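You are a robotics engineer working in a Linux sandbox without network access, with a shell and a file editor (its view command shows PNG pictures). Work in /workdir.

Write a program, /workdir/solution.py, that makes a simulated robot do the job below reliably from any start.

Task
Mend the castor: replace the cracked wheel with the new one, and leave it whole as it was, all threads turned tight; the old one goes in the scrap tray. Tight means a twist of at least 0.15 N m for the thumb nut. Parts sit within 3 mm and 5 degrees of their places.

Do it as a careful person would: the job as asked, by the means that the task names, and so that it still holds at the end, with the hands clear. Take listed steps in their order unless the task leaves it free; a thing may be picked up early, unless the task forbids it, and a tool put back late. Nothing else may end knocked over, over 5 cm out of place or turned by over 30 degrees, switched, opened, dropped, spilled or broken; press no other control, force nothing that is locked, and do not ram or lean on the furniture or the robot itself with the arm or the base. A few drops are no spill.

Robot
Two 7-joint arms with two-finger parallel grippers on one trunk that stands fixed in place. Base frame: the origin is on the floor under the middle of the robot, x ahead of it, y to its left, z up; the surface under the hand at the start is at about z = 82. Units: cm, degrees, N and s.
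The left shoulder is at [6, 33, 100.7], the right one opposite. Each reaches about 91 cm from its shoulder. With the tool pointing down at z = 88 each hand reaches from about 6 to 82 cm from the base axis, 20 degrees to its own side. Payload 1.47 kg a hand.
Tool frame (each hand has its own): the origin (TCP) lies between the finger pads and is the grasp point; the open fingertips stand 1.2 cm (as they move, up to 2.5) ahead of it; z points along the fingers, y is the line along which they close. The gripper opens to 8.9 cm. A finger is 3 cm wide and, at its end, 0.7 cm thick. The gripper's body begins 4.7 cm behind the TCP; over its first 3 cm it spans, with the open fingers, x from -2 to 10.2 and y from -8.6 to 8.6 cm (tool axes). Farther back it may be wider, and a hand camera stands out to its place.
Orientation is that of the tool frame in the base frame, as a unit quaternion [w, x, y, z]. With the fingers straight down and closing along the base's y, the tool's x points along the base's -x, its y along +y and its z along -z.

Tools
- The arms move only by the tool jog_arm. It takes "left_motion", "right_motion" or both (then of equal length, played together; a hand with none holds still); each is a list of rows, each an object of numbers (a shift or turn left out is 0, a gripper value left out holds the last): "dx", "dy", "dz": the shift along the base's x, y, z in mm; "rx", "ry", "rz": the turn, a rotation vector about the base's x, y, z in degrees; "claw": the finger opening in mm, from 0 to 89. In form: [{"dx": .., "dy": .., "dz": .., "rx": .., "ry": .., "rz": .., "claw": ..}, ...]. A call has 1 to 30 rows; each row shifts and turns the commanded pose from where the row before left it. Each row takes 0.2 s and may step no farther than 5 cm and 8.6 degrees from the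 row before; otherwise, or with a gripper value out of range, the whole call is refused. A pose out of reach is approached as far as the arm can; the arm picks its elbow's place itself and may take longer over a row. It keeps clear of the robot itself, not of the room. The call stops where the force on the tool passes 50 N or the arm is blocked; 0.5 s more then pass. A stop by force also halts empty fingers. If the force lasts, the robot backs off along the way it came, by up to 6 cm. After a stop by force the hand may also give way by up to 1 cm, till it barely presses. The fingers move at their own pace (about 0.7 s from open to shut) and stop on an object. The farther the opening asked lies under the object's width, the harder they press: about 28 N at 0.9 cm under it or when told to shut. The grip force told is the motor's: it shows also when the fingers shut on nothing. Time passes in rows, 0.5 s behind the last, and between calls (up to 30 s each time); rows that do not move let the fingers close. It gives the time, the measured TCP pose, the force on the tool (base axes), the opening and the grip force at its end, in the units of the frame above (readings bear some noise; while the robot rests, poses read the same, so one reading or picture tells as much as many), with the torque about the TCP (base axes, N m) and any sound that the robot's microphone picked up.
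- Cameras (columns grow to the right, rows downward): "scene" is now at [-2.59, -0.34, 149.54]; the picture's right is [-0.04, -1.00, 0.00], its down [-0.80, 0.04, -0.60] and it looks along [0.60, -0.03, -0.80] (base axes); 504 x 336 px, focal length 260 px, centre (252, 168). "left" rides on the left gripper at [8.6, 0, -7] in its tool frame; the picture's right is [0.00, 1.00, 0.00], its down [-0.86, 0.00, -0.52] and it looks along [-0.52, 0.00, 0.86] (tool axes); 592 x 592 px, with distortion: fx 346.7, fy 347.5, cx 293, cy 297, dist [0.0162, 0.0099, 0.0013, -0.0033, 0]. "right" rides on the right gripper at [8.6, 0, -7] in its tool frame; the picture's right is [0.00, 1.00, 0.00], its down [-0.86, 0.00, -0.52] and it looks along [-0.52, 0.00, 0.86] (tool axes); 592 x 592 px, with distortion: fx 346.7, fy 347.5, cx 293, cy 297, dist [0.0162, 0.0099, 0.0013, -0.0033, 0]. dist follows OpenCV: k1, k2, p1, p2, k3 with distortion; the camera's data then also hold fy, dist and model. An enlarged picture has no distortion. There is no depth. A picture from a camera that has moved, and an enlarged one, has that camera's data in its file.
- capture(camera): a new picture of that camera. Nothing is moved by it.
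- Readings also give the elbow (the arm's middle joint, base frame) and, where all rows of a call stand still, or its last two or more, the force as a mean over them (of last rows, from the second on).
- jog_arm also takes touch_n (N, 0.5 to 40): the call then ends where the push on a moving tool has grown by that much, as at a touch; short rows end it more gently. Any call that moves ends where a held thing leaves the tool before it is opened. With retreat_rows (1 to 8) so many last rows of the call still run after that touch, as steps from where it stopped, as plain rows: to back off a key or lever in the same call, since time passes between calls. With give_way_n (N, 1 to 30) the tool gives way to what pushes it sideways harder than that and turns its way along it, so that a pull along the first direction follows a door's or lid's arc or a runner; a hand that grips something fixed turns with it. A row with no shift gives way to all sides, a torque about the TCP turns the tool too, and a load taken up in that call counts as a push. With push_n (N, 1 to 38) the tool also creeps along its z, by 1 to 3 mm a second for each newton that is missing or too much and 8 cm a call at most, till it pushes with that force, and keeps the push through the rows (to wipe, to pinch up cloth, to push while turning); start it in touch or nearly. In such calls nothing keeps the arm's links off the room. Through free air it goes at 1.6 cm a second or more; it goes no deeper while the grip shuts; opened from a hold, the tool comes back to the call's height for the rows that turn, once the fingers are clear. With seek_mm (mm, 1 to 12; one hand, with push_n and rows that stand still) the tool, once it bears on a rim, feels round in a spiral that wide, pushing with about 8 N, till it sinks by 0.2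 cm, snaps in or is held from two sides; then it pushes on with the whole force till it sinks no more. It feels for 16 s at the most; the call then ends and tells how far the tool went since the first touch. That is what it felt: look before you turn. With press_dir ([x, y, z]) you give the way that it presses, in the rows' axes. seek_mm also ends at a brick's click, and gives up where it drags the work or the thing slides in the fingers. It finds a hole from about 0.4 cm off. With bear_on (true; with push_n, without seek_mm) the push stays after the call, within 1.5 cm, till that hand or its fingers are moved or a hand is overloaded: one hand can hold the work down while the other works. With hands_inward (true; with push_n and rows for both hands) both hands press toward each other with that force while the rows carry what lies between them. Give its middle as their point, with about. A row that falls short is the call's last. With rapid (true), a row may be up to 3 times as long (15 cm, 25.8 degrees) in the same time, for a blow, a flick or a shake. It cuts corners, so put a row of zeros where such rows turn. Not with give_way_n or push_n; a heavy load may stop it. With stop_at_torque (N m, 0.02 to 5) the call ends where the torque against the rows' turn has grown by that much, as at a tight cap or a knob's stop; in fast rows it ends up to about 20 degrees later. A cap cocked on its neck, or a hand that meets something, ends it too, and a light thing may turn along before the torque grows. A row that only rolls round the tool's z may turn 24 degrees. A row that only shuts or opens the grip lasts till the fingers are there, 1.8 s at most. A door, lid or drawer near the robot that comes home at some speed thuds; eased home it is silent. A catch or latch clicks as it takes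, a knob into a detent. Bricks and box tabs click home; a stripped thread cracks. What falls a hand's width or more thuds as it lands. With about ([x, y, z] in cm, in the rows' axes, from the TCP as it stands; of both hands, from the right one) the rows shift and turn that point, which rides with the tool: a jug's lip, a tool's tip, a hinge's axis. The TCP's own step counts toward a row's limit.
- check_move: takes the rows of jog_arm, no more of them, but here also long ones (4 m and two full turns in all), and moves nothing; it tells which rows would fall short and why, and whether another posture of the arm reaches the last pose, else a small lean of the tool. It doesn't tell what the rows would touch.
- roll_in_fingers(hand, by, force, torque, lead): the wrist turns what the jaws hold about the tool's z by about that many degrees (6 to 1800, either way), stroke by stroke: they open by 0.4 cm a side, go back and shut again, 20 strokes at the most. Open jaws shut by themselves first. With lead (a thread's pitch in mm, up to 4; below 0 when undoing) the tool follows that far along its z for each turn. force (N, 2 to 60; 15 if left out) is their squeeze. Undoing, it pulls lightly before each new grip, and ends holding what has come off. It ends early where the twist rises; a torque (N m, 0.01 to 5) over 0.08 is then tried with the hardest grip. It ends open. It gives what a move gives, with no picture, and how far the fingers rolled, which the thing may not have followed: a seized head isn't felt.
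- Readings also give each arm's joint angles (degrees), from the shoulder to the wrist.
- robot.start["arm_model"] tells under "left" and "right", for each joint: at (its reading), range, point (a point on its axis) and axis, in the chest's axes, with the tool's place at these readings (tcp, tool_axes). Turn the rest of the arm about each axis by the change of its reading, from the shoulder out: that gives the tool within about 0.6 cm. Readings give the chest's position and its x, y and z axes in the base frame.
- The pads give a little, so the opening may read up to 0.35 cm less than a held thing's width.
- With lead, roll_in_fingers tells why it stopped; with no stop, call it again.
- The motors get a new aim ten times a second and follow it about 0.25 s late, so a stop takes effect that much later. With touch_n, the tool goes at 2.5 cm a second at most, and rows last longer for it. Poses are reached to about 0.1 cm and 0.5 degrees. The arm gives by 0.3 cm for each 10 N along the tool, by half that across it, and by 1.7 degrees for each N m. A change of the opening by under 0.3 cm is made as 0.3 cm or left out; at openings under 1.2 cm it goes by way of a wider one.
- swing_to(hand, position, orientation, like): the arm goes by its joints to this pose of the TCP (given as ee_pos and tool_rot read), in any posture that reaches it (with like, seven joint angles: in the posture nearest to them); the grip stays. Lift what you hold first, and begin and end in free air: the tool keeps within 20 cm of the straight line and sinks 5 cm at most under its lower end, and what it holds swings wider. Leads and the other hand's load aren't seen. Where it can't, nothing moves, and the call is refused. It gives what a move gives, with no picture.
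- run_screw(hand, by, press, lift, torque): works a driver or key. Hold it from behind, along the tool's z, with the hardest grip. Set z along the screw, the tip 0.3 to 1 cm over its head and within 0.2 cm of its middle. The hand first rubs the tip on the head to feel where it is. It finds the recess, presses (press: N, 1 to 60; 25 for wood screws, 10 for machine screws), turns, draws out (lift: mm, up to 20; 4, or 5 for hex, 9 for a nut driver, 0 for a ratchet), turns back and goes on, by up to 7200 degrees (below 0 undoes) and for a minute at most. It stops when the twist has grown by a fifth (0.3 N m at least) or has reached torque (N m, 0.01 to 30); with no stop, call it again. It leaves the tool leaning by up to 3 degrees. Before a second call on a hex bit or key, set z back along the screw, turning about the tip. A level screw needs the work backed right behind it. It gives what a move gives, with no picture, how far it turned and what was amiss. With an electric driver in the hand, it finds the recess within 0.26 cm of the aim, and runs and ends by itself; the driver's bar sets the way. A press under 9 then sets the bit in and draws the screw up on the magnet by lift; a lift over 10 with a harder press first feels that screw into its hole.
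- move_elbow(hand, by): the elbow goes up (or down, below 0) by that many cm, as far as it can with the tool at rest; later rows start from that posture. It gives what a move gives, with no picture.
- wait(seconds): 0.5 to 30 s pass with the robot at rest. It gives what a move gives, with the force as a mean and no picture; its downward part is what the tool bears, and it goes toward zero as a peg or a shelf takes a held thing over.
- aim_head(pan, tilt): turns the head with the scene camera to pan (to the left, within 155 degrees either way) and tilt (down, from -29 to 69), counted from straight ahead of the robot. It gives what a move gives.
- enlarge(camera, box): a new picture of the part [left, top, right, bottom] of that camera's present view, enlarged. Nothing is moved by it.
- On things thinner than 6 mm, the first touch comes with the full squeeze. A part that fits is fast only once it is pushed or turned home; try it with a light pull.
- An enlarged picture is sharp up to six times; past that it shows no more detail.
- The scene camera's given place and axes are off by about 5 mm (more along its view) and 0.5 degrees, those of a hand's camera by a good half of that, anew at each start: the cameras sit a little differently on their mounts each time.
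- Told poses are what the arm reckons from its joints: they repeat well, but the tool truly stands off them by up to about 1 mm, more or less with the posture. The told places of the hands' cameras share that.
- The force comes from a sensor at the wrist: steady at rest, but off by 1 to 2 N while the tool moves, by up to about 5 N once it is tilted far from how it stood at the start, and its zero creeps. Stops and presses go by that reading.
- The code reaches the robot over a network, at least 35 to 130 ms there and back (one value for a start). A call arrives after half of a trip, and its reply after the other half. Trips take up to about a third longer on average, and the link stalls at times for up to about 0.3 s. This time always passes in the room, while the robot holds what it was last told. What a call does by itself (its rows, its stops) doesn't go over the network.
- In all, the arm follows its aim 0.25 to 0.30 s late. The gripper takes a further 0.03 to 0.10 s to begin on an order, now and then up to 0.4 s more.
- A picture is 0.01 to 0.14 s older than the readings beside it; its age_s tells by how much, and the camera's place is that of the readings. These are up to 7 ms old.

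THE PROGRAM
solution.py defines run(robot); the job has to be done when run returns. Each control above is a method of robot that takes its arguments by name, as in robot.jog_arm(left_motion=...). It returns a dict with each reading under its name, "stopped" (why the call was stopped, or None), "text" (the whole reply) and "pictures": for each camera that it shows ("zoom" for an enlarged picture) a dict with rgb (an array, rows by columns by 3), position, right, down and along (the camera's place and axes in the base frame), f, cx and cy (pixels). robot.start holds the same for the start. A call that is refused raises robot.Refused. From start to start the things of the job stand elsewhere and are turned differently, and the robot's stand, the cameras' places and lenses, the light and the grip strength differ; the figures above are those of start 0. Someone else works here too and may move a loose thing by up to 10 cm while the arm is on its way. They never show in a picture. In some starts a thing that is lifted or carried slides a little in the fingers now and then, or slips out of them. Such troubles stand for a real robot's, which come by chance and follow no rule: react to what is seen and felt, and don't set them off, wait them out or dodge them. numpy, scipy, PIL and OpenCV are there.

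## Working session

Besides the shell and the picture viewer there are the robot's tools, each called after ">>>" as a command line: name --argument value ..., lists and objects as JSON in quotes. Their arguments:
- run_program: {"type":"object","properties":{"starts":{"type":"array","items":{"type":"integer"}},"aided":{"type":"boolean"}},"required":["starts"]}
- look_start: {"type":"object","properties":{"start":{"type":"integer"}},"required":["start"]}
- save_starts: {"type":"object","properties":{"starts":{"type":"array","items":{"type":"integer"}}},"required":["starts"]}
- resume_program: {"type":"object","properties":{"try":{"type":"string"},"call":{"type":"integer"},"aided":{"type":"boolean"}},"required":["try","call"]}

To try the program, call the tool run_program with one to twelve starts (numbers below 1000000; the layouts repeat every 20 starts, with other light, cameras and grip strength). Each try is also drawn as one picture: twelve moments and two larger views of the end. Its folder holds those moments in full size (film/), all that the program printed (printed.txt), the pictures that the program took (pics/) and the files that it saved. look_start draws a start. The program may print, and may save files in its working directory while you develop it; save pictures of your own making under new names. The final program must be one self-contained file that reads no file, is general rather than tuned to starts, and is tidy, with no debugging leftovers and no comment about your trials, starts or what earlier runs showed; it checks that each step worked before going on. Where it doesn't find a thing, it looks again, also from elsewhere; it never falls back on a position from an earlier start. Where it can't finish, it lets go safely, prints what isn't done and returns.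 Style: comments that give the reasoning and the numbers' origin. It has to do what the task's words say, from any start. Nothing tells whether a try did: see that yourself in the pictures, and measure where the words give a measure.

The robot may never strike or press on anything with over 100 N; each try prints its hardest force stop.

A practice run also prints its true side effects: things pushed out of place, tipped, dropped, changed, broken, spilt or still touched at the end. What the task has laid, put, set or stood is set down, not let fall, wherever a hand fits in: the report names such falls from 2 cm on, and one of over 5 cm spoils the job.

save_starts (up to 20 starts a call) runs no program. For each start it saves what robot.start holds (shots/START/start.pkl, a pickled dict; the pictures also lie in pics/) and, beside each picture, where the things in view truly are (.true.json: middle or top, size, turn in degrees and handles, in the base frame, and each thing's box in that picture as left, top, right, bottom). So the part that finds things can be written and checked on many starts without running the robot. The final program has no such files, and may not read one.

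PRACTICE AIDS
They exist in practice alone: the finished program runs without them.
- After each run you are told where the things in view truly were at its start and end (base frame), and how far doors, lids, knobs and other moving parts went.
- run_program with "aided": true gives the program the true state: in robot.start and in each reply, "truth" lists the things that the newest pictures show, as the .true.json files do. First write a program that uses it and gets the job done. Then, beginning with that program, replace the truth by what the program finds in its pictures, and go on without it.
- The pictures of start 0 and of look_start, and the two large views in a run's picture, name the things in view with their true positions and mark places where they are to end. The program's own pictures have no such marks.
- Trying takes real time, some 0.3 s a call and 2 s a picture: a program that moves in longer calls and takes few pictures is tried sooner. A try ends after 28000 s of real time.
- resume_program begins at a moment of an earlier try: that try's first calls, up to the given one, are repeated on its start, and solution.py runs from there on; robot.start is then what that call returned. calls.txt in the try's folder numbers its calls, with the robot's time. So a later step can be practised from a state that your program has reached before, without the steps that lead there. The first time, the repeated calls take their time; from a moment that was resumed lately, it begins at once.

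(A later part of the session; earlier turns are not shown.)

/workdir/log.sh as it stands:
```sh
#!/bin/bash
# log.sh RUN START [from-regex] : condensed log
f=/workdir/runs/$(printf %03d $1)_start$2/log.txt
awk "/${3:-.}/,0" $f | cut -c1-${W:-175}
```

```bash
cd /workdir && W=160 ./log.sh 28 3 | grep -E "Done|Trying|FACE|GRIP|CRASH|Error|nut \[(level|free)|stopped in|check" | head -40; ls runs/028*/pics/*zoom.png | wc -l
```

```text
  find thumb nut [level] v[2] n81: [39.56, -11.1, 0.75] h1.1 t0.0 s0.95 0.1s ERR [-0.04, -0.0, 0.05] dyaw 0.0 truetilt 180
  find thumb nut [level] v[5] n1: [39.52, -11.05, 0.75] h2.9 t0.0 s0.92 0.1s ERR [-0.08, 0.05, 0.05] dyaw 0.0 truetilt 180
  find thumb nut [level] v[9] n1: [39.4, -11.07, 0.75] h0.2 t0.0 s0.87 0.1s ERR [-0.2, 0.03, 0.05] dyaw 0.0 truetilt 180
  find thumb nut [level] v[13] n1: [39.26, -11.01, 0.75] h2.2 t0.0 s0.63 0.1s ERR [-0.34, 0.09, 0.05] dyaw 0.0 truetilt 180
  find thumb nut [free] v[17, 19, 21] n1971: [39.64, -11.1, 0.56] h6.0 t0.3 s0.95 0.7s ERR [0.04, -0.0, -0.14] dyaw 0.0 truetilt 180
  FACE [39.64, -11.1, 0.75] h26.9 t179.8 0.969 other [39.64, -11.11, 0.56] h10.3 t0.3 0.942 true 180
  check right hand would fall short: row 7 (row 7: the arm is stretched; short by 0.7 cm and 2.0 degrees; another posture of the arm reach
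  find thumb nut [level] v[27] n81: [39.66, -10.98, 0.75] h14.5 t180.0 s0.97 0.1s ERR [0.06, 0.12, 0.05] dyaw 0.0 truetilt 180
  GRIP 2.82 [39.45, -11.79, 2.86] h-98.9 t45.0 4.5 False
  #32 t629 jog_ r n22 {'touch_n': 3} [35.6, -8.09, 84.93] h-0.1 t35.3 j7 -116.8 w2.73 g28.2 F[0.2, -0.5, -0.8] stopped in row 11 (right hand): the force on the 
  find thumb nut [free] v[39, 41, 43] n79305: [37.57, -7.78, 1.31] h11.8 t89.0 s0.67 28.8s ERR [0.27, -0.08, 0.01] dyaw 0.0 truetilt 90
  FACE [37.57, -7.78, 1.31] h23.0 t89.2 0.668 other [37.36, -7.79, 1.24] h152.7 t91.1 0.644 true 90
  find thumb nut [free] v[45, 47, 49] n951: [37.34, -7.78, 1.25] h-26.9 t90.2 s0.77 0.6s ERR [0.04, -0.08, -0.05] dyaw 0.0 truetilt 90
  FACE [37.34, -7.78, 1.26] h-18.1 t90.1 0.767 other [37.56, -7.76, 1.26] h179.8 t90.8 0.738 true 90
  find thumb nut [level] v[54] n70: [37.3, -7.76, 1.26] h-17.4 t90.1 s0.84 0.1s ERR [0.0, -0.06, -0.04] dyaw 0.0 truetilt 90
  GRIP 0.49 [38.02, -7.73, 3.13] h2.4 t20.0 4.5 False
  #59 t703 jog_ r n22 {'touch_n': 3} [36.46, -8.22, 84.92] h1.9 t34.7 j7 -112.2 w2.81 g28.3 F[0.0, -0.5, -0.8] stopped in row 14 (right hand): the force on the 
Done: flipped
  find thumb nut [free] v[66, 68, 70] n80219: [37.1, -8.34, 0.73] h26.1 t0.9 s0.83 28.2s ERR [0.0, -0.04, 0.03] dyaw 0.0 truetilt 0
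  FACE [37.1, -8.34, 0.73] h32.0 t1.0 0.824 other [37.1, -8.35, 0.9] h68.9 t179.0 0.815 true 0
  find thumb nut [free] v[72, 74, 76] n1523: [37.1, -8.34, 0.64] h9.5 t0.3 s0.95 0.5s ERR [-0.0, -0.04, -0.06] dyaw 0.0 truetilt 0
  FACE [37.1, -8.34, 0.64] h7.3 t0.3 0.944 other [37.1, -8.34, 0.81] h120.6 t179.7 0.928 true 0
  find thumb nut [level] v[79] n1: [37.13, -8.28, 0.64] h7.9 t0.0 s0.96 0.1s ERR [0.03, 0.02, -0.06] dyaw 0.0 truetilt 0
  find thumb nut [level] v[83] n1: [37.24, -8.28, 0.64] h8.0 t0.0 s0.93 0.1s ERR [0.14, 0.02, -0.06] dyaw 0.0 truetilt 0
  find thumb nut [level] v[87] n1: [37.35, -8.23, 0.64] h2.4 t0.0 s0.67 0.1s ERR [0.25, 0.07, -0.06] dyaw 0.0 truetilt 0
  GRIP 0.02 [49.44, -8.16, 7.3] h1.8 t0.3 6.7 True
  #110 t815 jog_ r n23 {'touch_n': 3} [36.08, 0.17, 84.35] h2.2 t0.4 j7 -128.8 w4.99 g27.7 F[-0.4, -0.4, -0.3] stopped in row 15 (right hand): the force on the 
  GRIP 0.03 [42.09, -21.36, 2.5] h-1.6 t0.0 7.3 True
  #134 t856 jog_ r n22 {'touch_n': 3} [36.99, -16.62, 84.62] h2.2 t0.2 j7 -161.8 w5.3 g27.7 F[0.1, -0.4, -0.1] stopped in row 13 (right hand): the force on the 
35
```

```bash
cd /workdir && ls && cat build.sh && wc -l src/* && cat src/_doc.txt src/a_geom.py src/b_models.py
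```

```text
G.pkl
__pycache__
build.sh
devlib.py
devwrap.py
drift.py
ed.py
fitgeo.py
geo.pkl
lib0.py
log.sh
mont.py
pics
runs
shots
show.py
solution.py
src
src_v1
start0
stats.py
t1.py
t2.py
t3.py
t4.py
t5.py
t6.py
t7.py
t8.py
t9.py
truthtab.py
x.npy
x.py
x_common.py
zooms.py
#!/bin/bash
# build.sh            -> final program;  build.sh dev [extra.py] -> with logging
cd /workdir
cat src/_doc.txt src/*.py > solution.py
if [ "$1" = dev ]; then cat devwrap.py $2 >> solution.py; fi
python3 -m py_compile solution.py && wc -l solution.py
   10 src/_doc.txt
  120 src/a_geom.py
  146 src/b_models.py
  298 src/c_vision.py
  229 src/d_hand.py
   94 src/e_bench.py
  434 src/f_job.py
 1331 total
"""Mend the castor: replace its cracked wheel with the new one.

The castor lies on its side, with wheel, cover plate and thumb nut stacked on an upright stud.
The nut and the plate come off and are laid aside, the cracked wheel goes in the scrap tray,
and the new wheel, the plate and the nut go on. The scene camera finds things roughly; a hand
camera, calibrated on the castor, fits their outlines to a few tenths of a millimetre. Each
step is repeated until a fresh look shows it done, which also covers a part that someone has
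moved or that has slipped out of the fingers.
"""

import collections
import contextlib
import itertools

import cv2
import numpy as np
from scipy.spatial.transform import Rotation


# ---------------------------------------------------------------------------
# Frames: every pose is a 4 x 4 matrix, in cm; angles are in degrees.
# ---------------------------------------------------------------------------

inv = np.linalg.inv
norm = np.linalg.norm


def unit(vectors):
    return vectors / (norm(vectors, axis=-1, keepdims=True) + 1e-9)


def shift(x=0.0, y=0.0, z=0.0):
    pose = np.eye(4)
    pose[:3, 3] = x, y, z
    return pose


def turn(x=0.0, y=0.0, z=0.0):
    """The turn by a rotation vector."""
    pose = np.eye(4)
    pose[:3, :3] = cv2.Rodrigues(np.radians([x, y, z], dtype=float))[0]
    return pose


def turn_vector(pose):
    return Rotation.from_matrix(pose[:3, :3]).as_rotvec(degrees=True)


def origin(pose):
    return pose[:3, 3].copy()


def placed(pose, point):
    """The same orientation at another point."""
    pose = pose.copy()
    pose[:3, 3] = point
    return pose


def nudge(change):
    """The pose for three shifts and three turns."""
    return shift(*change[:3]) @ turn(*change[3:6])


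def apply(pose, points):
    return points @ pose[:3, :3].T + pose[:3, 3]


def heading(pose):
    """How far the pose is turned about the vertical."""
    return np.degrees(np.arctan2(pose[1, 0] - pose[0, 1], pose[0, 0] + pose[1, 1]))


def levelled(pose):
    return placed(turn(z=heading(pose)), origin(pose))


def wrap(angle, about=0.0):
    return (angle - about + 180) % 360 - 180 + about


def apart(one, other):
    """The level distance between two poses."""
    return norm(one[:2, 3] - other[:2, 3])


def tilt(pose):
    """The angle between the pose's z axis and straight up."""
    return np.degrees(np.arccos(np.clip(pose[2, 2], -1, 1)))


def grid(*axes):
    return np.array(list(itertools.product(*axes)), float)


def span(reach, step):
    """Values about zero, out to the reach on both sides."""
    count = int(round(reach / step))
    return np.arange(-count, count + 1) * step


def hull_corners(flat):
    return cv2.convexHull(np.float32(flat), returnPoints=False)[:, 0]


def beyond(flat, points):
    """How far each of the points lies outside the convex hull of others, all in one plane."""
    corners = flat[hull_corners(flat)]
    outward = unit((np.roll(corners, -1, axis=0) - corners)[:, ::-1] * [1, -1])
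    return (points @ outward.T - (corners * outward).sum(axis=1)).max(axis=-1)


def circle(radius, z, x=0.0, y=0.0, count=48):
    angle = np.linspace(0, 2 * np.pi, count, endpoint=False)
    return np.c_[x + radius * np.cos(angle), y + radius * np.sin(angle), np.full(count, z)]


def slab(x_from, x_to, half_width, z_from, z_to, corner, bevel=0.0):
    """Surface points of a box with round corners and broken upper and lower edges."""
    rings = ((corner - bevel, z_from), (corner, z_from + bevel),
             (corner, z_to - bevel), (corner - bevel, z_to))
    return np.vstack([circle(radius, z, x, y, 16)
                      for x in (x_from + corner, x_to - corner)
                      for y in (corner - half_width, half_width - corner)
                      for radius, z in rings])


def lathe(*profile):
    """Surface points of a round part from its (radius, height) pairs."""
    return np.vstack([circle(radius, z) for radius, z in profile])


# ---------------------------------------------------------------------------
# The things of the job. Their sizes were measured from pictures taken all
# round them. From here on, z = 0 is the top of the bench.
# ---------------------------------------------------------------------------

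STUD_TOP = 6.8      # the castor lies on its side, so that its axle is an upright stud
THREAD_RUN = 0.75   # how far over its seat the nut rests before the thread takes it
PITCH = 0.125       # M8
TRAY_FLOOR = 0.4


class Piece:
    """A convex solid: its surface points, the sharp lines on its upper face (and on its lower one,
    if that differs), and per colour some spots (point and normal) that should show that colour.
    One that is not certain to be there is not looked for, but hides what is behind it."""

    def __init__(self, hull, lines=(), lines_below=(), certain=True, **spots):
        self.hull, self.lines, self.certain, self.spots = hull, list(lines), certain, spots
        self.lines_below = list(lines_below) or [line * [1, 1, -1] for line in lines]

    def shifted(self, by):
        return Piece(self.hull + by, [line + by for line in self.lines],
                     **{name: spots + np.r_[by, 0, 0, 0] for name, spots in self.spots.items()})


def on_top(points):
    return np.c_[points, np.tile([0, 0, 1], (len(points), 1))]


def on_both_faces(points):
    return np.vstack([on_top(points), on_top(points) * [1, 1, -1, 1, 1, -1]])


def on_rim(radius, z, slope):
    """Spots round a round part, with normals that rise (and fall) by the slope."""
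    up = np.radians(slope)
    spots = np.c_[circle(radius, z, count=14), circle(np.cos(up), np.sin(up), count=14)]
    return np.vstack([spots, spots * [1, 1, -1, 1, 1, -1]])


class Thing:
    """Something to be found. It looks the same every `period` degrees (0: it is round)."""

    def __init__(self, name, pieces, radius, period):
        self.name, self.pieces, self.radius, self.period = name, pieces, radius, period
        self.pose = None

    def level_turns(self, step):
        return [turn(z=angle) for angle in range(0, self.period or 1, step)]

    def all_turns(self):
        """Every way to lie, lean or stand, some 20 degrees apart."""
        leans = [turn(lean * np.cos(way), lean * np.sin(way))
                 for lean, count in ((0, 1), (20, 6), (42, 10), (65, 14), (90, 16))
                 for way in np.linspace(0, 2 * np.pi, count, endpoint=False)]
        return [lean @ spin for lean in leans for spin in self.level_turns(24)]

    def solids(self):
        return [piece.hull for piece in self.pieces]

    def middle(self):
        points = np.vstack([piece.hull for piece in self.pieces])
        return apply(self.pose, (points.min(axis=0) + points.max(axis=0)) / 2)

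    def lowest(self, pose):
        return apply(pose, self.pieces[0].hull)[:, 2].min()


class Part(Thing):
    """A thing that goes on the stud. Its origin is its middle; `seat` is its pose in the castor."""

    def __init__(self, name, piece, radius, period, seat, reversible=True):
        super().__init__(name, [piece], radius, period)
        self.seat, self.reversible = seat, reversible
        _, self.width, self.height = np.ptp(piece.hull, axis=0)
        self.astray = False     # it may no longer lie as its pose says


class Castor(Thing):
    """The housing with the parts that sit on it. Its origin is on the bench under the stud,
    and x points to the two pins."""

    def __init__(self, parts):
        bare_base = on_top(np.vstack([grid([-3.7, -1, 1.5], [-4.6, 4.6], [1.7]),
                                      grid([-3.8], [-2.5, 2.5], [1.7])]))
        cheek = slab(-1.68, 7, 2.5, 1.7, 2.44, 1.55).clip(None, [5.2, 9, 9])
        block = slab(3.4, 5.18, 2.5, 2.44, 4.92, 0.1, 0.05)         # under the pins; only its top stands out
        self.body = [Piece(slab(-4.5, 6.5, 5.5, 0, 1.72, 0.25, 0.16), light=bare_base),
                     Piece(cheek),
                     Piece(slab(5.4, 5.9, 4.85, 1.7, 5.35, 0.2, 0.16)),     # mounting plate
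                     Piece(block, certain=False),
                     Piece(block[block[:, 2] > 4])]
        super().__init__("castor", [], 8.0, 360)
        self.mount(parts)

    def mount(self, parts, perhaps=None):
        """Note which parts are seated, and which may or may not be on the stud above them."""
        self.parts = parts
        self.pieces = self.body + [part.pieces[0].shifted(origin(part.seat)) for part in parts]
        if perhaps:
            hull = apply(perhaps.seat, perhaps.pieces[0].hull)
            self.pieces.append(Piece(np.vstack([hull, hull + [0, 0, 0.9]]), certain=False))

    def solids(self):
        return [piece.hull for piece in self.pieces if piece.certain] + [circle(0.4, STUD_TOP)]


def make_wheel(name, tyre):
    half = lathe((2.82, 0.15), (2.76, 0.55), (2.52, 0.88), (1.91, 1.09))
    piece = Piece(np.vstack([half, -half]),
                  [circle(1.91, 1.09), circle(1.11, 1.1), circle(0.43, 1.0)],     # disc, hub, bore
                  **{tyre: np.vstack([on_rim(2.3, 0.95, 70), on_rim(2.8, 0.3, 0)]),
                     "light": on_both_faces(circle(0.8, 1.1, count=8))})
    return Part(name, piece, 2.8, 0, shift(z=3.77))


def make_plate():
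    holes = [circle(0.485, 0.4, -1.75), circle(0.37, 0.4, 2.55, 1.4), circle(0.37, 0.4, 2.55, -1.4)]
    piece = Piece(slab(-3.45, 3.45, 2.5, -0.4, 0.4, 0.7, 0.06), holes,
                  dark=on_both_faces(grid([-2.8, -0.8, 1.2, 2.9], [-1.9, 0, 1.9], [0.4])))
    return Part("cover plate", piece, 4.0, 360, shift(1.75, 0, 5.3))


def make_nut():
    """Its top is flat and its underside a shallow cone."""
    piece = Piece(lathe((1.31, 0.76), (1.4, 0.65), (1.4, -0.46), (0.75, -0.74)),
                  [circle(1.4, 0.65), circle(0.44, 0.7)], [circle(1.4, -0.46), circle(0.44, -0.68)],
                  light=np.vstack([on_both_faces(circle(0.9, 0.75, count=10)), on_rim(1.4, 0.3, 0)]))
    return Part("thumb nut", piece, 1.5, 0, shift(z=6.48), reversible=False)


class Tray(Thing):
    def __init__(self):
        piece = Piece(slab(-5.5, 5.5, 5.5, 0, 2.5, 0.75, 0.09),
                      red=on_top(grid([-4.2, 0, 4.2], [-4.2, 0, 4.2], [1.5])))
        super().__init__("scrap tray", [piece], 7.5, 90)

    def solids(self):
        wall = grid([5.2, 5.5], [-5.5, 5.5], [2.5])
        return [grid([-5.5, 5.5], [-5.5, 5.5], [TRAY_FLOOR])] + [apply(turn(z=90 * side), wall) for side in range(4)]

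    def contains(self, part):
        points = apply(inv(self.pose) @ part.pose, part.pieces[0].hull)
        return abs(points[:, :2]).max() < 5.4 and points[:, 2].min() < TRAY_FLOOR + 0.4
```

```bash
cd /workdir && cat src/c_vision.py
```

```text
# ---------------------------------------------------------------------------
# Vision: a thing is where its outline lies on edges and its spots show its colours.
# ---------------------------------------------------------------------------

BENCH_RGB = np.float32([80, 110, 150])      # every picture is balanced to show the bench like this
FOUND = 0.5                                 # right poses score 0.6 and more, wrong ones under 0.4

# How far a fit may shift (cm) and turn (degrees) a thing along and about x, y and z.
LEVEL = np.array([1, 1, 1e-3, 1e-3, 1e-3, 10])
ANY_HEIGHT = np.array([1, 1, 1, 1e-3, 1e-3, 10])
FREE = np.array([1, 1, 1, 20, 20, 20])
ON_STUD = np.array([0.01, 0.01, 1, 1, 1, 3])
IN_HAND = np.array([1, 0.1, 1, 2, 20, 2])


def sample(image, pixels):
    pixels = np.asarray(pixels, np.float32)
    return cv2.remap(image, pixels, None, cv2.INTER_LINEAR)


def camera_pose(picture, bench_z):
    pose = shift(*picture["position"]) @ shift(z=-bench_z)
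    axes = np.c_[picture["right"], picture["down"], picture["along"]]
    pose[:3, :3] = Rotation.from_matrix(axes).as_matrix()
    return pose


def colour_masks(rgb):
    """Which pixels show which colour. Ratios to the bench cancel brightness and colour cast."""
    rgb = cv2.GaussianBlur(rgb.astype(np.float32), (0, 0), 1.2) + 2
    red, green, blue = rgb.transpose(2, 0, 1)
    bluish = (blue > 1.4 * red) & (green > 1.1 * red) & (blue > 60)
    if bluish.mean() > 0.02:
        rgb = rgb * BENCH_RGB / np.median(rgb[bluish], axis=0)
    red, green, blue = np.log(rgb).transpose(2, 0, 1)
    blueness, greenness = blue - red, green - (red + blue) / 2
    brightness = np.log(rgb.mean(axis=2) / BENCH_RGB.mean())
    grey = (abs(blueness) < 0.36) & (abs(greenness) < 0.12)
    return {"bench": (blueness > 0.38) & (blueness < 0.9) & (abs(greenness) < 0.12),
            "orange": (blueness < -0.4) & (greenness > -0.12) & (red - green > 0.2),
            "red": (red - green > 0.4) & (greenness < -0.12),
            "grey": grey,
            "dark": grey & (brightness < 0.2),
            "light": grey & (brightness > -0.3)}     # even in the hand's shadow


class View:
    """A picture without distortion, the camera's pose, and the pixels that the hand leaves free."""

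    def __init__(self, picture, pose):
        self.pose = pose
        self.focal, self.centre = picture["f"], np.float32([picture["cx"], picture["cy"]]) - 0.5
        self.lab = cv2.cvtColor(picture["rgb"].astype(np.float32) / 255, cv2.COLOR_RGB2Lab)
        self.colours = {name: np.float32(mask) for name, mask in colour_masks(picture["rgb"]).items()}
        self.free = np.zeros(self.lab.shape[:2], np.float32)
        self.free[3:-3, 3:-3] = 1
        self.edges = self.edge_map(1.2)

    def edge_map(self, blur):
        """Per pixel, the squared colour step as a vector at twice its angle (so without a sign)."""
        lab = cv2.GaussianBlur(self.lab, (0, 0), blur) * (2.5 * blur / 8)
        dx, dy = cv2.Sobel(lab, -1, 1, 0), cv2.Sobel(lab, -1, 0, 1)
        return np.dstack([(dx * dx - dy * dy).sum(axis=2), (2 * dx * dy).sum(axis=2)])

    def project(self, points):
        """Pixels of points that are given in the camera's frame."""
        return points[..., :2] * (self.focal / np.maximum(points[..., 2:], 1)) + self.centre

    def pixels(self, points):
        return self.project(apply(inv(self.pose), points))

    def scale(self, point):
        """Pixels to the cm at that point."""
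        return self.focal / norm(point - origin(self.pose))

    def paint(self, image, points, value, margin):
        """Fill the picture of a convex solid, and a margin (cm) round it."""
        polygon = cv2.convexHull(np.int32(self.pixels(points).round()))
        cv2.fillConvexPoly(image, polygon, value)
        cv2.polylines(image, [polygon], True, value, 1 + int(2 * margin * self.scale(points.mean(axis=0))))

    def outline(self, pieces, to_camera, spacing):
        """Points on the pieces' outlines and lines, and their normals in the picture.
        Cameras look from above, so later (higher) pieces hide earlier ones."""
        from_above = inv(to_camera)[2, 3] > 0
        points, normals = np.zeros((0, 3)), np.zeros((0, 2))
        for piece in pieces:
            flat = self.project(apply(to_camera, piece.hull))
            shown = beyond(flat, self.project(apply(to_camera, points))) > 2
            points, normals = points[shown], normals[shown]
            if not piece.certain:
                continue
            for loop in [piece.hull[hull_corners(flat)]] + (piece.lines if from_above else piece.lines_below):
                loop = np.vstack([loop, loop[:1]])
                length = np.r_[0, np.cumsum(norm(np.diff(loop, axis=0), axis=1))]
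                at = np.linspace(0, length[-1], max(8, int(length[-1] / spacing)), endpoint=False)
                new = np.column_stack([np.interp(at, length, column) for column in loop.T])
                flat = self.project(apply(to_camera, new))
                along = np.roll(flat, -1, axis=0) - np.roll(flat, 1, axis=0)
                points = np.vstack([points, new])
                normals = np.vstack([normals, unit(along[:, ::-1] * [1, -1])])
        return points, normals

    def match(self, pieces, to_camera, reach):
        """For each outline point, the best edge within the reach (cm) across the outline:
        points, normals, how far off the edge is (pixels), how clear it is, and whether it is in view."""
        points, normals = self.outline(pieces, to_camera, 0.15)
        flat = self.project(apply(to_camera, points))
        reach = max(2, int(round(reach * self.focal / norm(origin(to_camera)))))
        steps = np.arange(-reach - 1, reach + 2)
        edges = sample(self.edges, flat[:, None] + normals[:, None] * steps[:, None])
        strength = np.sqrt(np.maximum(0, (edges * doubled(normals)[:, None]).sum(axis=2)))
        before, here, after = strength[:, :-2], strength[:, 1:-1], strength[:, 2:]
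        peaks = here * ((here >= before) & (here > after))
        best = np.arange(len(flat)), (np.sqrt(peaks) * np.exp(-0.5 * (steps[1:-1] / reach) ** 2)).argmax(axis=1)
        between = (after - before)[best] / np.maximum(2 * (2 * here - before - after)[best], 1e-6)
        in_view = sample(self.free, flat[None])[0]
        clear = np.clip((peaks[best] - 1.5) / 4, 0, 1)     # grain makes steps of 1 to 2 in Lab
        return points, normals, steps[1:-1][best[1]] + between.clip(-0.5, 0.5), clear * in_view, in_view

    def spots(self, pieces, pose):
        """Per colour, the unhidden spots that face both the ceiling's light and this camera."""
        between = unit(unit(origin(self.pose) - origin(pose)) + [0, 0, 0.5]) @ pose[:3, :3]
        for index, piece in enumerate(pieces):
            for colour, spots in piece.spots.items():
                points = spots[spots[:, 3:] @ between > 0.55, :3]
                for cover in pieces[index + 1:]:
                    flat = self.pixels(apply(pose, cover.hull))
                    points = points[beyond(flat, self.pixels(apply(pose, points))) > 0]
                if len(points):
                    yield colour, points

    def spread(self, points, turned, places):
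        """The pixels of a turned thing's points, for each of many places."""
        to_camera = inv(self.pose)
        offsets = np.float32(points @ (to_camera @ turned)[:3, :3].T)
        return self.project(np.float32(apply(to_camera, places))[:, None] + offsets)


def doubled(normals):
    return np.c_[normals[:, 0] ** 2 - normals[:, 1] ** 2, 2 * normals[:, 0] * normals[:, 1]]


def colour_score(pieces, views, turned, places):
    """For each place, the share of the spots in view that show their colour."""
    right, seen, count = np.zeros(len(places)), 0, 1
    for view in views:
        for colour, spots in view.spots(pieces, placed(turned, places.mean(axis=0))):
            pixels = view.spread(spots, turned, places)
            free = sample(view.free, pixels)
            right += (sample(view.colours[colour], pixels) * free).sum(axis=1)
            seen, count = seen + free.sum(axis=1), count + len(spots)
    return right / np.maximum(seen, 0.3 * count)


def score(thing, views, pose):
    """How well the pictures bear a pose out, from 0 to 1."""
    on_edge = seen = count = 0
    for view in views:
        _, _, off, clear, in_view = view.match(thing.pieces, inv(view.pose) @ pose, 0.12)
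        on_edge += (clear * np.exp(-(off / max(1.8, 0.1 * view.scale(origin(pose)))) ** 2)).sum()
        seen, count = seen + in_view.sum(), count + len(off)
    colour = colour_score(thing.pieces, views, pose, origin(pose)[None])[0]
    return on_edge / max(seen, 0.3 * count) * min(1.0, colour / 0.8)


def adjust(pieces, views, to_camera, leeway, reaches, first=None):
    """The values for which the outlines, at to_camera(values, view), lie best on the edges.
    Robust least squares, with edges sought within ever shorter reaches; `first` may give
    each view a pose of its own for the first search."""
    values = np.zeros(len(leeway))
    for reach in reaches:
        matches, clear = [], []
        for view, pose in zip(views, first or [to_camera(values, view) for view in views]):
            points, normals, off, weight, _ = view.match(pieces, pose, reach)
            edges = view.project(apply(pose, points)) + normals * off[:, None]
            matches.append((view, points, normals * pose[2, 3] / view.focal, edges))
            clear.append(weight)

        def misses(trial):
            return np.concatenate([((view.project(apply(to_camera(trial, view), points)) - edges) * normals).sum(axis=1)
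                                   for view, points, normals, edges in matches])

        # Neighbouring points err alike: a view counts as 25 measurements good to 0.03 cm.
        clear = np.concatenate(clear)
        clear = clear * 25 * len(views) / max(25, clear.sum()) / 0.03 ** 2
        miss = misses(values)
        slopes = np.column_stack([(misses(values + 1e-3 * one) - miss) / 1e-3 for one in np.eye(len(values))])
        left = 0 * miss if first else miss
        for _ in range(4):
            weights = clear / (1 + (3 * left / reach) ** 2)
            step = np.linalg.solve(slopes.T @ (slopes * weights[:, None]) + np.diag(leeway ** -2.0),
                                   -slopes.T @ (weights * miss) - values / leeway ** 2)
            left = miss + slopes @ step
        values, first = values + step, None
    return values


def refine(thing, views, pose, leeway, axes, reaches):
    """The best pose nearby; the leeway is meant along and about the given axes."""
    axes = placed(axes, origin(pose))
    rest = inv(axes) @ pose
    values = adjust(thing.pieces, views, lambda trial, view: inv(view.pose) @ axes @ nudge(trial) @ rest,
                    leeway, reaches)
    return axes @ nudge(values) @ rest


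def edge_fitter(thing, views, blur, point):
    """A quick measure of how well the turned thing's outline runs along edges, for many places."""
    maps = [view.edge_map(max(1.0, blur * view.scale(point))) for view in views]
    maps = [edges * (view.free / (norm(edges, axis=2) + 30))[..., None] for view, edges in zip(views, maps)]

    def fit(turned, places):
        total = 0
        for view, edges in zip(views, maps):
            to_camera = inv(view.pose) @ placed(turned, places.mean(axis=0))
            points, normals = view.outline(thing.pieces, to_camera, min(0.8, thing.radius / 7))
            total += (sample(edges, view.spread(points, turned, places)) * doubled(normals)).mean(axis=(1, 2))
        return total
    return fit


def find(thing, views, turns, places, leeway, axes=np.eye(4), blur=0.15):
    """Try every turn at every place, refine the likeliest, and return the best pose, or None."""
    if not len(places):
        return None
    middle = places.mean(axis=0)
    rough_fit, sharp_fit = (edge_fitter(thing, views, size, middle) for size in (blur, 0.06))

    # The outline depends on the line of sight, so it is made anew for each square of some cm.
    squares = np.round((places[:, :2] - middle[:2]) / min(9, 3.5 * thing.radius)) @ [1, 1000]
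    guesses = []
    for here, turned in itertools.product([places[squares == square] for square in np.unique(squares)], turns):
        here = here[here[:, 2] + thing.lowest(placed(turned, 0)) > -0.4]
        colour = colour_score(thing.pieces, views, turned, here) if len(here) else np.zeros(0)
        here, colour = here[colour > 0.5], colour[colour > 0.5]
        if len(here):
            fit = rough_fit(turned, here) * colour
            guesses.append((fit.max(), placed(turned, here[fit.argmax()])))

    # Parallel edges make false fits some mm beside the true one, hence a second, sharp search.
    nearby = grid(*[span(0.9 * (room >= 1), 0.15) for room in leeway[:3]]) @ axes[:3, :3].T
    tried, best, best_score = [], None, FOUND
    for _, guess in sorted(guesses, key=lambda guess: -guess[0]):
        if len(tried) == 30 or best_score > 0.85:
            break
        near = [other for other in tried if apart(guess, other) < 2]    # a lookalike must not use up the tries
        if len(near) < 4 and not any(norm((guess - other) * [1, 1, 1, 0.5]) < 0.7 for other in near):
            tried.append(guess)
            first = refine(thing, views, guess, leeway, axes, (0.4, 0.3, 0.2))
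            second = shift(*nearby[sharp_fit(first, origin(first) + nearby).argmax()]) @ first
            for pose in (first, second)[:1 + (norm(first - second) > 0)]:
                pose = refine(thing, views, pose, leeway, axes, (0.15, 0.12, 0.08))
                rating = score(thing, views, pose)
                if rating > best_score:
                    best, best_score = pose, rating
    return best


def coloured_places(thing, views, places):
    """Those places round which the pictures show enough of the thing's main colour."""
    colour = next(iter(thing.pieces[0].spots))
    shares, seen = 0, 0
    for view in views:
        size = max(3, int(1.4 * thing.radius * view.scale(places.mean(axis=0))))
        share = cv2.blur(view.colours[colour] * view.free, (size, size))
        free = cv2.blur(view.free, (size, size), borderType=cv2.BORDER_CONSTANT)
        pixels = view.pixels(places).round().astype(int)
        inside = ((pixels >= 0) & (pixels < free.shape[::-1])).all(axis=1)
        columns, rows = (pixels * inside[:, None]).T
        shares, seen = shares + share[rows, columns] * inside, seen + free[rows, columns] * inside
    return places[shares > 0.2 * np.maximum(seen, 0.3)]


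def find_shifted(thing, views, pose, reach, leeway=LEVEL):
    """Find a thing that may have been slid and turned, within the reach, from this pose."""
    step = 0.2 + 0.05 * thing.radius
    places = coloured_places(thing, views, origin(pose) + grid(span(reach, step), span(reach, step), [0]))
    return find(thing, views, [spin @ pose for spin in thing.level_turns(10)], places, leeway, blur=step / 2)


def find_fallen(part, views, pose, reach):
    """Find a part that may lie anyhow, on or against anything, within the reach of this pose."""
    step = 0.25 + 0.05 * part.radius
    places = grid(pose[0, 3] + span(reach, step), pose[1, 3] + span(reach, step),
                  np.arange(part.height / 2, STUD_TOP + 1.5, step))
    pose = find(part, views, part.all_turns(), coloured_places(part, views, places), FREE, blur=step / 2)
    if pose is None:
        return None
    if part.reversible:
        return pose @ turn(x=180 * (tilt(pose) > 90))

    # Its faces differ too little for the search to tell them apart, so fit it either way up.
    poses = [refine(part, views, pose @ over, FREE, np.eye(4), (0.2, 0.12, 0.08))
             for over in (np.eye(4), shift(z=0.19) @ turn(x=180))]     # the shift keeps the rim in place
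    return max(poses, key=lambda pose: score(part, views, pose))
```

```bash
cd /workdir && cat src/d_hand.py src/e_bench.py
```

```text
# ---------------------------------------------------------------------------
# A hand. Its pose is that of the TCP, with z up when the fingers point down;
# they close along y, and the camera is on the side of -x.
# ---------------------------------------------------------------------------

BENCH_Z = 82.0      # roughly, in the base frame; each hand feels for the exact height
TRAVEL_Z = 15.0     # with the TCP this high, the fingertips clear a pen pot (10 cm)
REACH = 68.0        # a hand that points down gets to 71 cm from its shoulder, measured level
WIDE_OPEN = 8.9

# Step per row (cm) and the push that ends the move (N). A stop comes 0.3 s late and the arm
# gives 0.3 cm for 10 N, so these three press with about 30, 15 and 8 N at the most.
BRISK = dict(step=0.5, touch_n=6)
CAREFUL = dict(step=0.25, touch_n=4)
GENTLE = dict(step=0.1, touch_n=3)


class Mishap(Exception):
    """A step went wrong in a way that a new attempt may put right."""


class Stuck(Exception):
    """The job cannot be finished."""


def finger_length(width):
    """How far the fingertips stand ahead of the TCP; felt on the bench at these openings."""
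    return np.interp(width, [0, 1.5, 2.8, 3.6, 5.0, 5.6, 6.4, 7.5, 8.9],
                     [2.44, 2.56, 2.53, 2.47, 2.29, 2.2, 2.02, 1.74, 1.23])


def finger_solids(width):
    """Points on each finger and on its link, from (height over the tip, thickness) pairs."""
    return [np.vstack([grid(span(1.5, 0.75), side * (width / 2 + np.linspace(0, thickness, 3)),
                            [height - finger_length(width)]) for height, thickness in profile])
            for profile in (((0, 0.7), (2, 1.15), (4.1, 1.15)), ((4.1, 1.4), (6.2, 4.2)))
            for side in (1, -1)]


def rows_along(way):
    return [dict(zip(("dx", "dy", "dz", "rx", "ry", "rz"),
                     np.r_[10 * (origin(to) - origin(at)), turn_vector(to @ inv(at))].tolist()))
            for at, to in zip(way, way[1:])]


def backed_out(pose):
    """The pose drawn back along the fingers to the height for travel."""
    return pose @ shift(z=max(0.0, TRAVEL_Z - pose[2, 3]) / pose[2, 2])


class Hand:
    def __init__(self, robot, side):
        self.robot, self.side, self.reply = robot, side, robot.start
        self.sign = 1 if side == "left" else -1
        self.shoulder = shift(6, 33 * self.sign)
        self.middle_heading = 138 * self.sign       # here the last joint is in the middle of its range
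        self.bench_z = BENCH_Z
        self.lens = robot.start["pictures"][side]
        self.camera = inv(self.pose) @ camera_pose(self.lens, BENCH_Z)
        self.camera_error, self.calibrated = np.eye(4), False
        self.part = self.held = None                # what it holds, and that part's pose in the hand
        self.empty_width = 0.0                      # the opening that it would close to without it

    def reading(self, name):
        return np.array(self.reply[f"{self.side}_{name}"])

    @property
    def pose(self):
        pose = shift(*self.reading("ee_pos")) @ shift(z=-self.bench_z)
        pose[:3, :3] = Rotation.from_quat(np.roll(self.reading("tool_rot"), -1)).as_matrix()
        return pose @ turn(y=180)

    @property
    def width(self):
        return float(self.reading("grip_width"))

    def nearest_heading(self, wanted):
        """The last joint turns 175 degrees either way; the arm's posture takes up to 20 of them."""
        return self.middle_heading + np.clip(wrap(wanted - self.middle_heading), -155, 155)

    def reaches(self, pose):
        return apart(pose, self.shoulder) < REACH and abs(wrap(self.nearest_heading(heading(pose)) - heading(pose))) < 1

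    def upright(self, point, wanted):
        return placed(turn(z=self.nearest_heading(wanted)), point)

    def path(self, poses, step):
        """The way through the poses in steps that fit a row, turning the way that the wrist can."""
        def numbers(pose, about):
            return np.r_[origin(pose), wrap(heading(pose), about), turn_vector(inv(levelled(pose)) @ pose)[:2]]

        way = [numbers(self.pose, self.middle_heading + self.sign * self.reading("joint angles")[6])]
        for pose in poses:
            goal = numbers(pose, way[-1][3])
            if abs(goal[3] - way[-1][3]) > 10:
                goal = numbers(pose, self.middle_heading)
            change = goal - way[-1]
            count = int(np.ceil(max(norm(change[:3]) / step, norm(change[3:]) / 7.5, 1)))
            way.extend(np.linspace(way[-1], goal, count + 1)[1:])
        return [shift(*at[:3]) @ turn(z=at[3]) @ turn(*at[4:]) for at in way]

    def jog(self, rows, **options):
        self.reply = self.robot.jog_arm(**{f"{self.side}_motion": rows}, **options)
        if self.part:
            self.part.pose = self.pose @ self.held
            if self.width < self.empty_width + 0.4 or self.reading("grip_force") < 3:
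                part, self.part = self.part, None
                part.astray = True
                raise Mishap(f"the {part.name} is not between the fingers")
        return self.reply["stopped"]

    def move(self, *poses, step=3.0, **options):
        """Go through the poses; returns why the hand stopped, or None."""
        rows = rows_along(self.path(poses, step))
        for first in range(0, len(rows), 30):
            if self.jog(rows[first:first + 30], **options):
                break
        return self.reply["stopped"]

    def go(self, *poses, **options):
        """Go through the poses, where nothing should be in the way."""
        stopped = self.move(*poses, **options)
        miss = inv(poses[-1]) @ self.pose
        if norm(origin(miss)) > 0.3 or norm(turn_vector(miss)) > 3:
            raise Mishap(f"the {self.side} hand fell short ({stopped or 'out of reach'})")

    def rise(self):
        if self.pose[2, 3] < TRAVEL_Z - 0.5:
            self.move(backed_out(self.pose), step=1.5)

    def travel(self, pose):
        """Back out along the fingers, pass over everything, and come in along the fingers."""
        self.rise()
        self.go(backed_out(pose))
        self.go(pose, **BRISK)

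    def can_travel(self, pose):
        way = self.path([backed_out(pose), pose], 5)
        rows = rows_along(way[:-1:len(way) // 28 + 1] + way[-1:])
        return "fall short" not in self.robot.check_move(**{f"{self.side}_motion": rows})["text"]

    def hover(self, point, wanted):
        """Go to a lookout, or as near to it as the arm gets."""
        self.rise()
        self.move(self.upright(point, wanted))
        self.open(WIDE_OPEN)

    def park(self):
        """Off to the side: out of the scene camera's view and of the other arm's way."""
        self.rise()
        self.move(shift(26, 41 * self.sign, 30))

    def open(self, width):
        self.part = None
        width = min(width, WIDE_OPEN)
        if abs(width - self.width) > 0.2:
            self.jog([{"claw": 10 * width}])

    def grip(self, part, width):
        """Squeeze fully (0.9 cm under the width does), but no further, so that a loss shows."""
        self.part, self.held, self.empty_width = part, inv(self.pose) @ part.pose, width - 1.4
        self.held[1, 3] = 0
        self.jog([{"claw": 10 * self.empty_width}])

    def roll(self, by, torque):
        """Turn the nut between the fingers; returns why that ended."""
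        self.reply = self.robot.roll_in_fingers(hand=self.side, by=float(by), torque=torque,
                                                lead=float(np.copysign(10 * PITCH, by)))
        return self.reply["stopped"] or ""

    def look(self, point, radius):
        """An enlarged view of what lies within the radius of a point."""
        x, y, z = apply(inv(self.pose @ self.camera @ self.camera_error), point)
        size, scale = len(self.lens["rgb"]), self.lens["f"] / max(z, 1)
        half = np.clip(1.1 * radius * scale, 60, size / 2)
        middle = np.clip([self.lens["cx"] + x * scale, self.lens["cy"] + y * scale], half, size - half)
        box = np.r_[middle - half, middle + half].round().astype(int).tolist()
        picture = self.robot.enlarge(camera=self.side, box=box)["pictures"]["zoom"]
        view = View(picture, camera_pose(picture, self.bench_z) @ self.camera_error)
        for solid in finger_solids(self.width):
            view.paint(view.free, apply(self.pose, solid), 0, 0.05 if self.calibrated else 0.7)
        return view

    def measure_held(self, view):
        """See how the part sits: between the pads it can slide, and swing about their line."""
        places = apply(self.pose, origin(self.held) + grid(span(1.2, 0.2), [0], span(1.2, 0.2)))
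        turns = [self.pose @ turn(y=swing) @ self.held for swing in span(36, 12)]
        pose = find(self.part, [view], turns, places, IN_HAND, self.pose, blur=0.1)
        if pose is None:
            raise Mishap(f"cannot see how the {self.part.name} sits in the fingers")
        self.part.pose, self.held = pose, inv(self.pose) @ pose
        view.paint(view.free, apply(pose, self.part.pieces[0].hull), 0, 0.15)

    def feel_bench(self, spot):
        """Touch the bench lightly with the fingertips, to learn its height."""
        self.open(2.8)
        self.travel(self.upright(spot + [0, 0, finger_length(self.width) + 2.5], 0))
        touched = self.move(shift(z=-4) @ self.pose, **GENTLE)
        level = self.pose[2, 3] - finger_length(self.width)
        if not touched or level > 0.7:      # the thinnest part that might lie there is 0.8 cm
            raise Mishap("the bench is not where it should be")
        self.bench_z += level
        self.rise()

    def calibrate(self, castor):
        """The camera sits some mm off its told place. Seen from three sides and two heights,
        the castor is in one place only if that error is allowed for. Tells whether it was."""
        views, seen_as = [], []
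        for angle, height in ((0, 23), (90, TRAVEL_Z), (180, 23), (180, TRAVEL_Z), (0, TRAVEL_Z)):
            self.hover(origin(castor.pose) + [0, 0, height], self.sign * angle)
            views.append(self.look(apply(castor.pose, np.array([1, 0, 3])), 9 if views else 18))
            pose = find_shifted(castor, views[-1:], castor.pose, 3 if seen_as else 12, ANY_HEIGHT)
            if pose is None:
                return False
            castor.pose = shift(z=-pose[2, 3]) @ levelled(pose)
            seen_as.append(inv(views[-1].pose) @ pose)

        def castor_at(values):
            return castor.pose @ shift(*values[6:8]) @ turn(z=values[8])

        values = adjust(castor.pieces, views, lambda trial, view: inv(view.pose @ nudge(trial)) @ castor_at(trial),
                        np.array([0.5, 0.5, 0.5, 0.5, 0.5, 0.5, 2, 2, 5]), (0.2, 0.2, 0.12, 0.08, 0.08), seen_as)
        for view in views:
            view.pose = view.pose @ nudge(values)
        if min(score(castor, [view], castor_at(values)) for view in views) > FOUND:
            self.camera_error, self.calibrated, castor.pose = nudge(values), True, castor_at(values)
        return self.calibrated


# ---------------------------------------------------------------------------
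# The bench: where there is room, and how a part can be taken where it lies.
# ---------------------------------------------------------------------------

CELL = 0.2
CORNER = np.array([10, -60])
CELLS = CORNER + CELL * np.dstack(np.meshgrid(range(400), range(600)))     # 80 by 120 cm
HAND_BODY = grid(np.linspace(-10.2, 2, 6), span(4, 2), [4.7])              # its underside, with the camera


def disc(radius):
    size = 2 * int(round(radius / CELL)) + 1
    return cv2.getStructuringElement(cv2.MORPH_ELLIPSE, (size, size))


def read_plan(plan, points):
    return sample(plan, (points[None, :, :2] - CORNER) / CELL)[0]


class Bench:
    """A plan of the bench. Whatever the scene camera shows that is neither bare bench nor a
    thing of the job counts as clutter; so does the floor beyond the edge."""

    def __init__(self, views, things):
        self.eye = origin(views[0].pose)
        bare = 0
        for view in views:
            known = view.colours["bench"].copy()
            for thing in things:
                view.paint(known, apply(thing.pose, np.vstack([piece.hull for piece in thing.pieces])), 1, 1.2)
            bare = np.maximum(bare, sample(known, view.pixels(np.dstack([CELLS, 0 * CELLS[..., 0]]))))
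        self.bare = cv2.morphologyEx(np.float32(bare > 0.5), cv2.MORPH_CLOSE, disc(0.5))    # scratches

    def unseen(self, points):
        """Which points may lie in clutter: those over it that the scene camera did not see past."""
        rays = points - self.eye
        behind = self.eye - rays * self.eye[2] / rays[:, 2:]
        return np.maximum(read_plan(self.bare, points), read_plan(self.bare, behind)) < 0.5

    def free_spot(self, heights, near, radius, shunned):
        """A spot near a point, with room for that radius and, if it can be had, 2 cm more."""
        room = CELL * cv2.distanceTransform(np.uint8((self.bare > 0) & (heights == 0)), cv2.DIST_L2, 5)
        for spot in shunned:
            room = np.minimum(room, norm(CELLS - spot[:2], axis=2))
        cost = norm(CELLS - near[:2], axis=2) + 3 * np.maximum(0, radius + 2 - room) + 30 * np.maximum(0, radius - room)
        return np.r_[CELLS.reshape(-1, 2)[cost.argmin()], 0]


def height_plan(things):
    """How high the things reach over each cell."""
    heights = np.zeros(CELLS.shape[:2], np.float32)
    solids = [apply(thing.pose, solid) for thing in things for solid in thing.solids()]
    for solid in sorted(solids, key=lambda solid: solid[:, 2].max()):
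        polygon = cv2.convexHull(np.int32(((solid[:, :2] - CORNER) / CELL).round()))
        cv2.fillConvexPoly(heights, polygon, solid[:, 2].max())
    return heights


def pitch_to_lay(held):
    """How the hand leans to put a part down that sits so in it. At 35 degrees its camera is 2 cm off the bench."""
    return np.clip(-np.degrees(np.arctan2(held[0, 2], held[2, 2])), -35, 0)


Grip = collections.namedtuple("Grip", "cost pose width opening plain")


def possible_grips(part, heights, bench):
    """Ways to take the part by its rim. A plain one is square, centred and deep, so that the part
    can go on the stud from it; the others are for a part that leans or lies in a tight place."""
    heights = cv2.dilate(heights, disc(0.2))
    for angle in range(0, 360, 90 if part.period else 10):
        across = (part.pose @ turn(z=angle))[:3, 1]
        if abs(across[2]) > 0.6:
            continue
        width = np.ptp(apply(part.pose, part.pieces[0].hull) @ across)
        ahead = unit(np.cross(across, [0, 0, 1]))
        square = shift(*origin(part.pose))
        square[:3, :3] = np.c_[ahead, across, np.cross(ahead, across)]
        for pitch, aside, shallow, narrow in itertools.product((0, 20, 45), (0, -1, 1), (0, 1), (0, 1)):
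            depth = 0.1 if shallow else 0.36 * part.height      # of the fingertips under the part's middle
            pose = square @ turn(y=pitch) @ shift(aside, 0, finger_length(width) - depth)

            # Let go at up to 50 degrees, a part falls flat. Upside down, it takes two goes, by way of its rim.
            held = inv(pose) @ part.pose
            if tilt(turn(y=pitch_to_lay(held)) @ held) > max(50, tilt(part.pose) - 70):
                continue
            opening = width + (0.7 if narrow else 1.7)
            points = apply(pose, np.vstack(finger_solids(width) + finger_solids(opening) + [HAND_BODY]))
            overlap = max(0.0, (read_plan(heights, points) - points[:, 2]).max())
            oddness = pitch / 45 + abs(aside) + shallow + round(abs(width - part.width)) + 4 * abs(across[2])
            cost = 10 * overlap + 6 * bench.unseen(points).mean() + oddness + 0.4 * narrow
            yield Grip(cost, pose, width, opening, oddness < 0.4 and tilt(part.pose) < 6)
```

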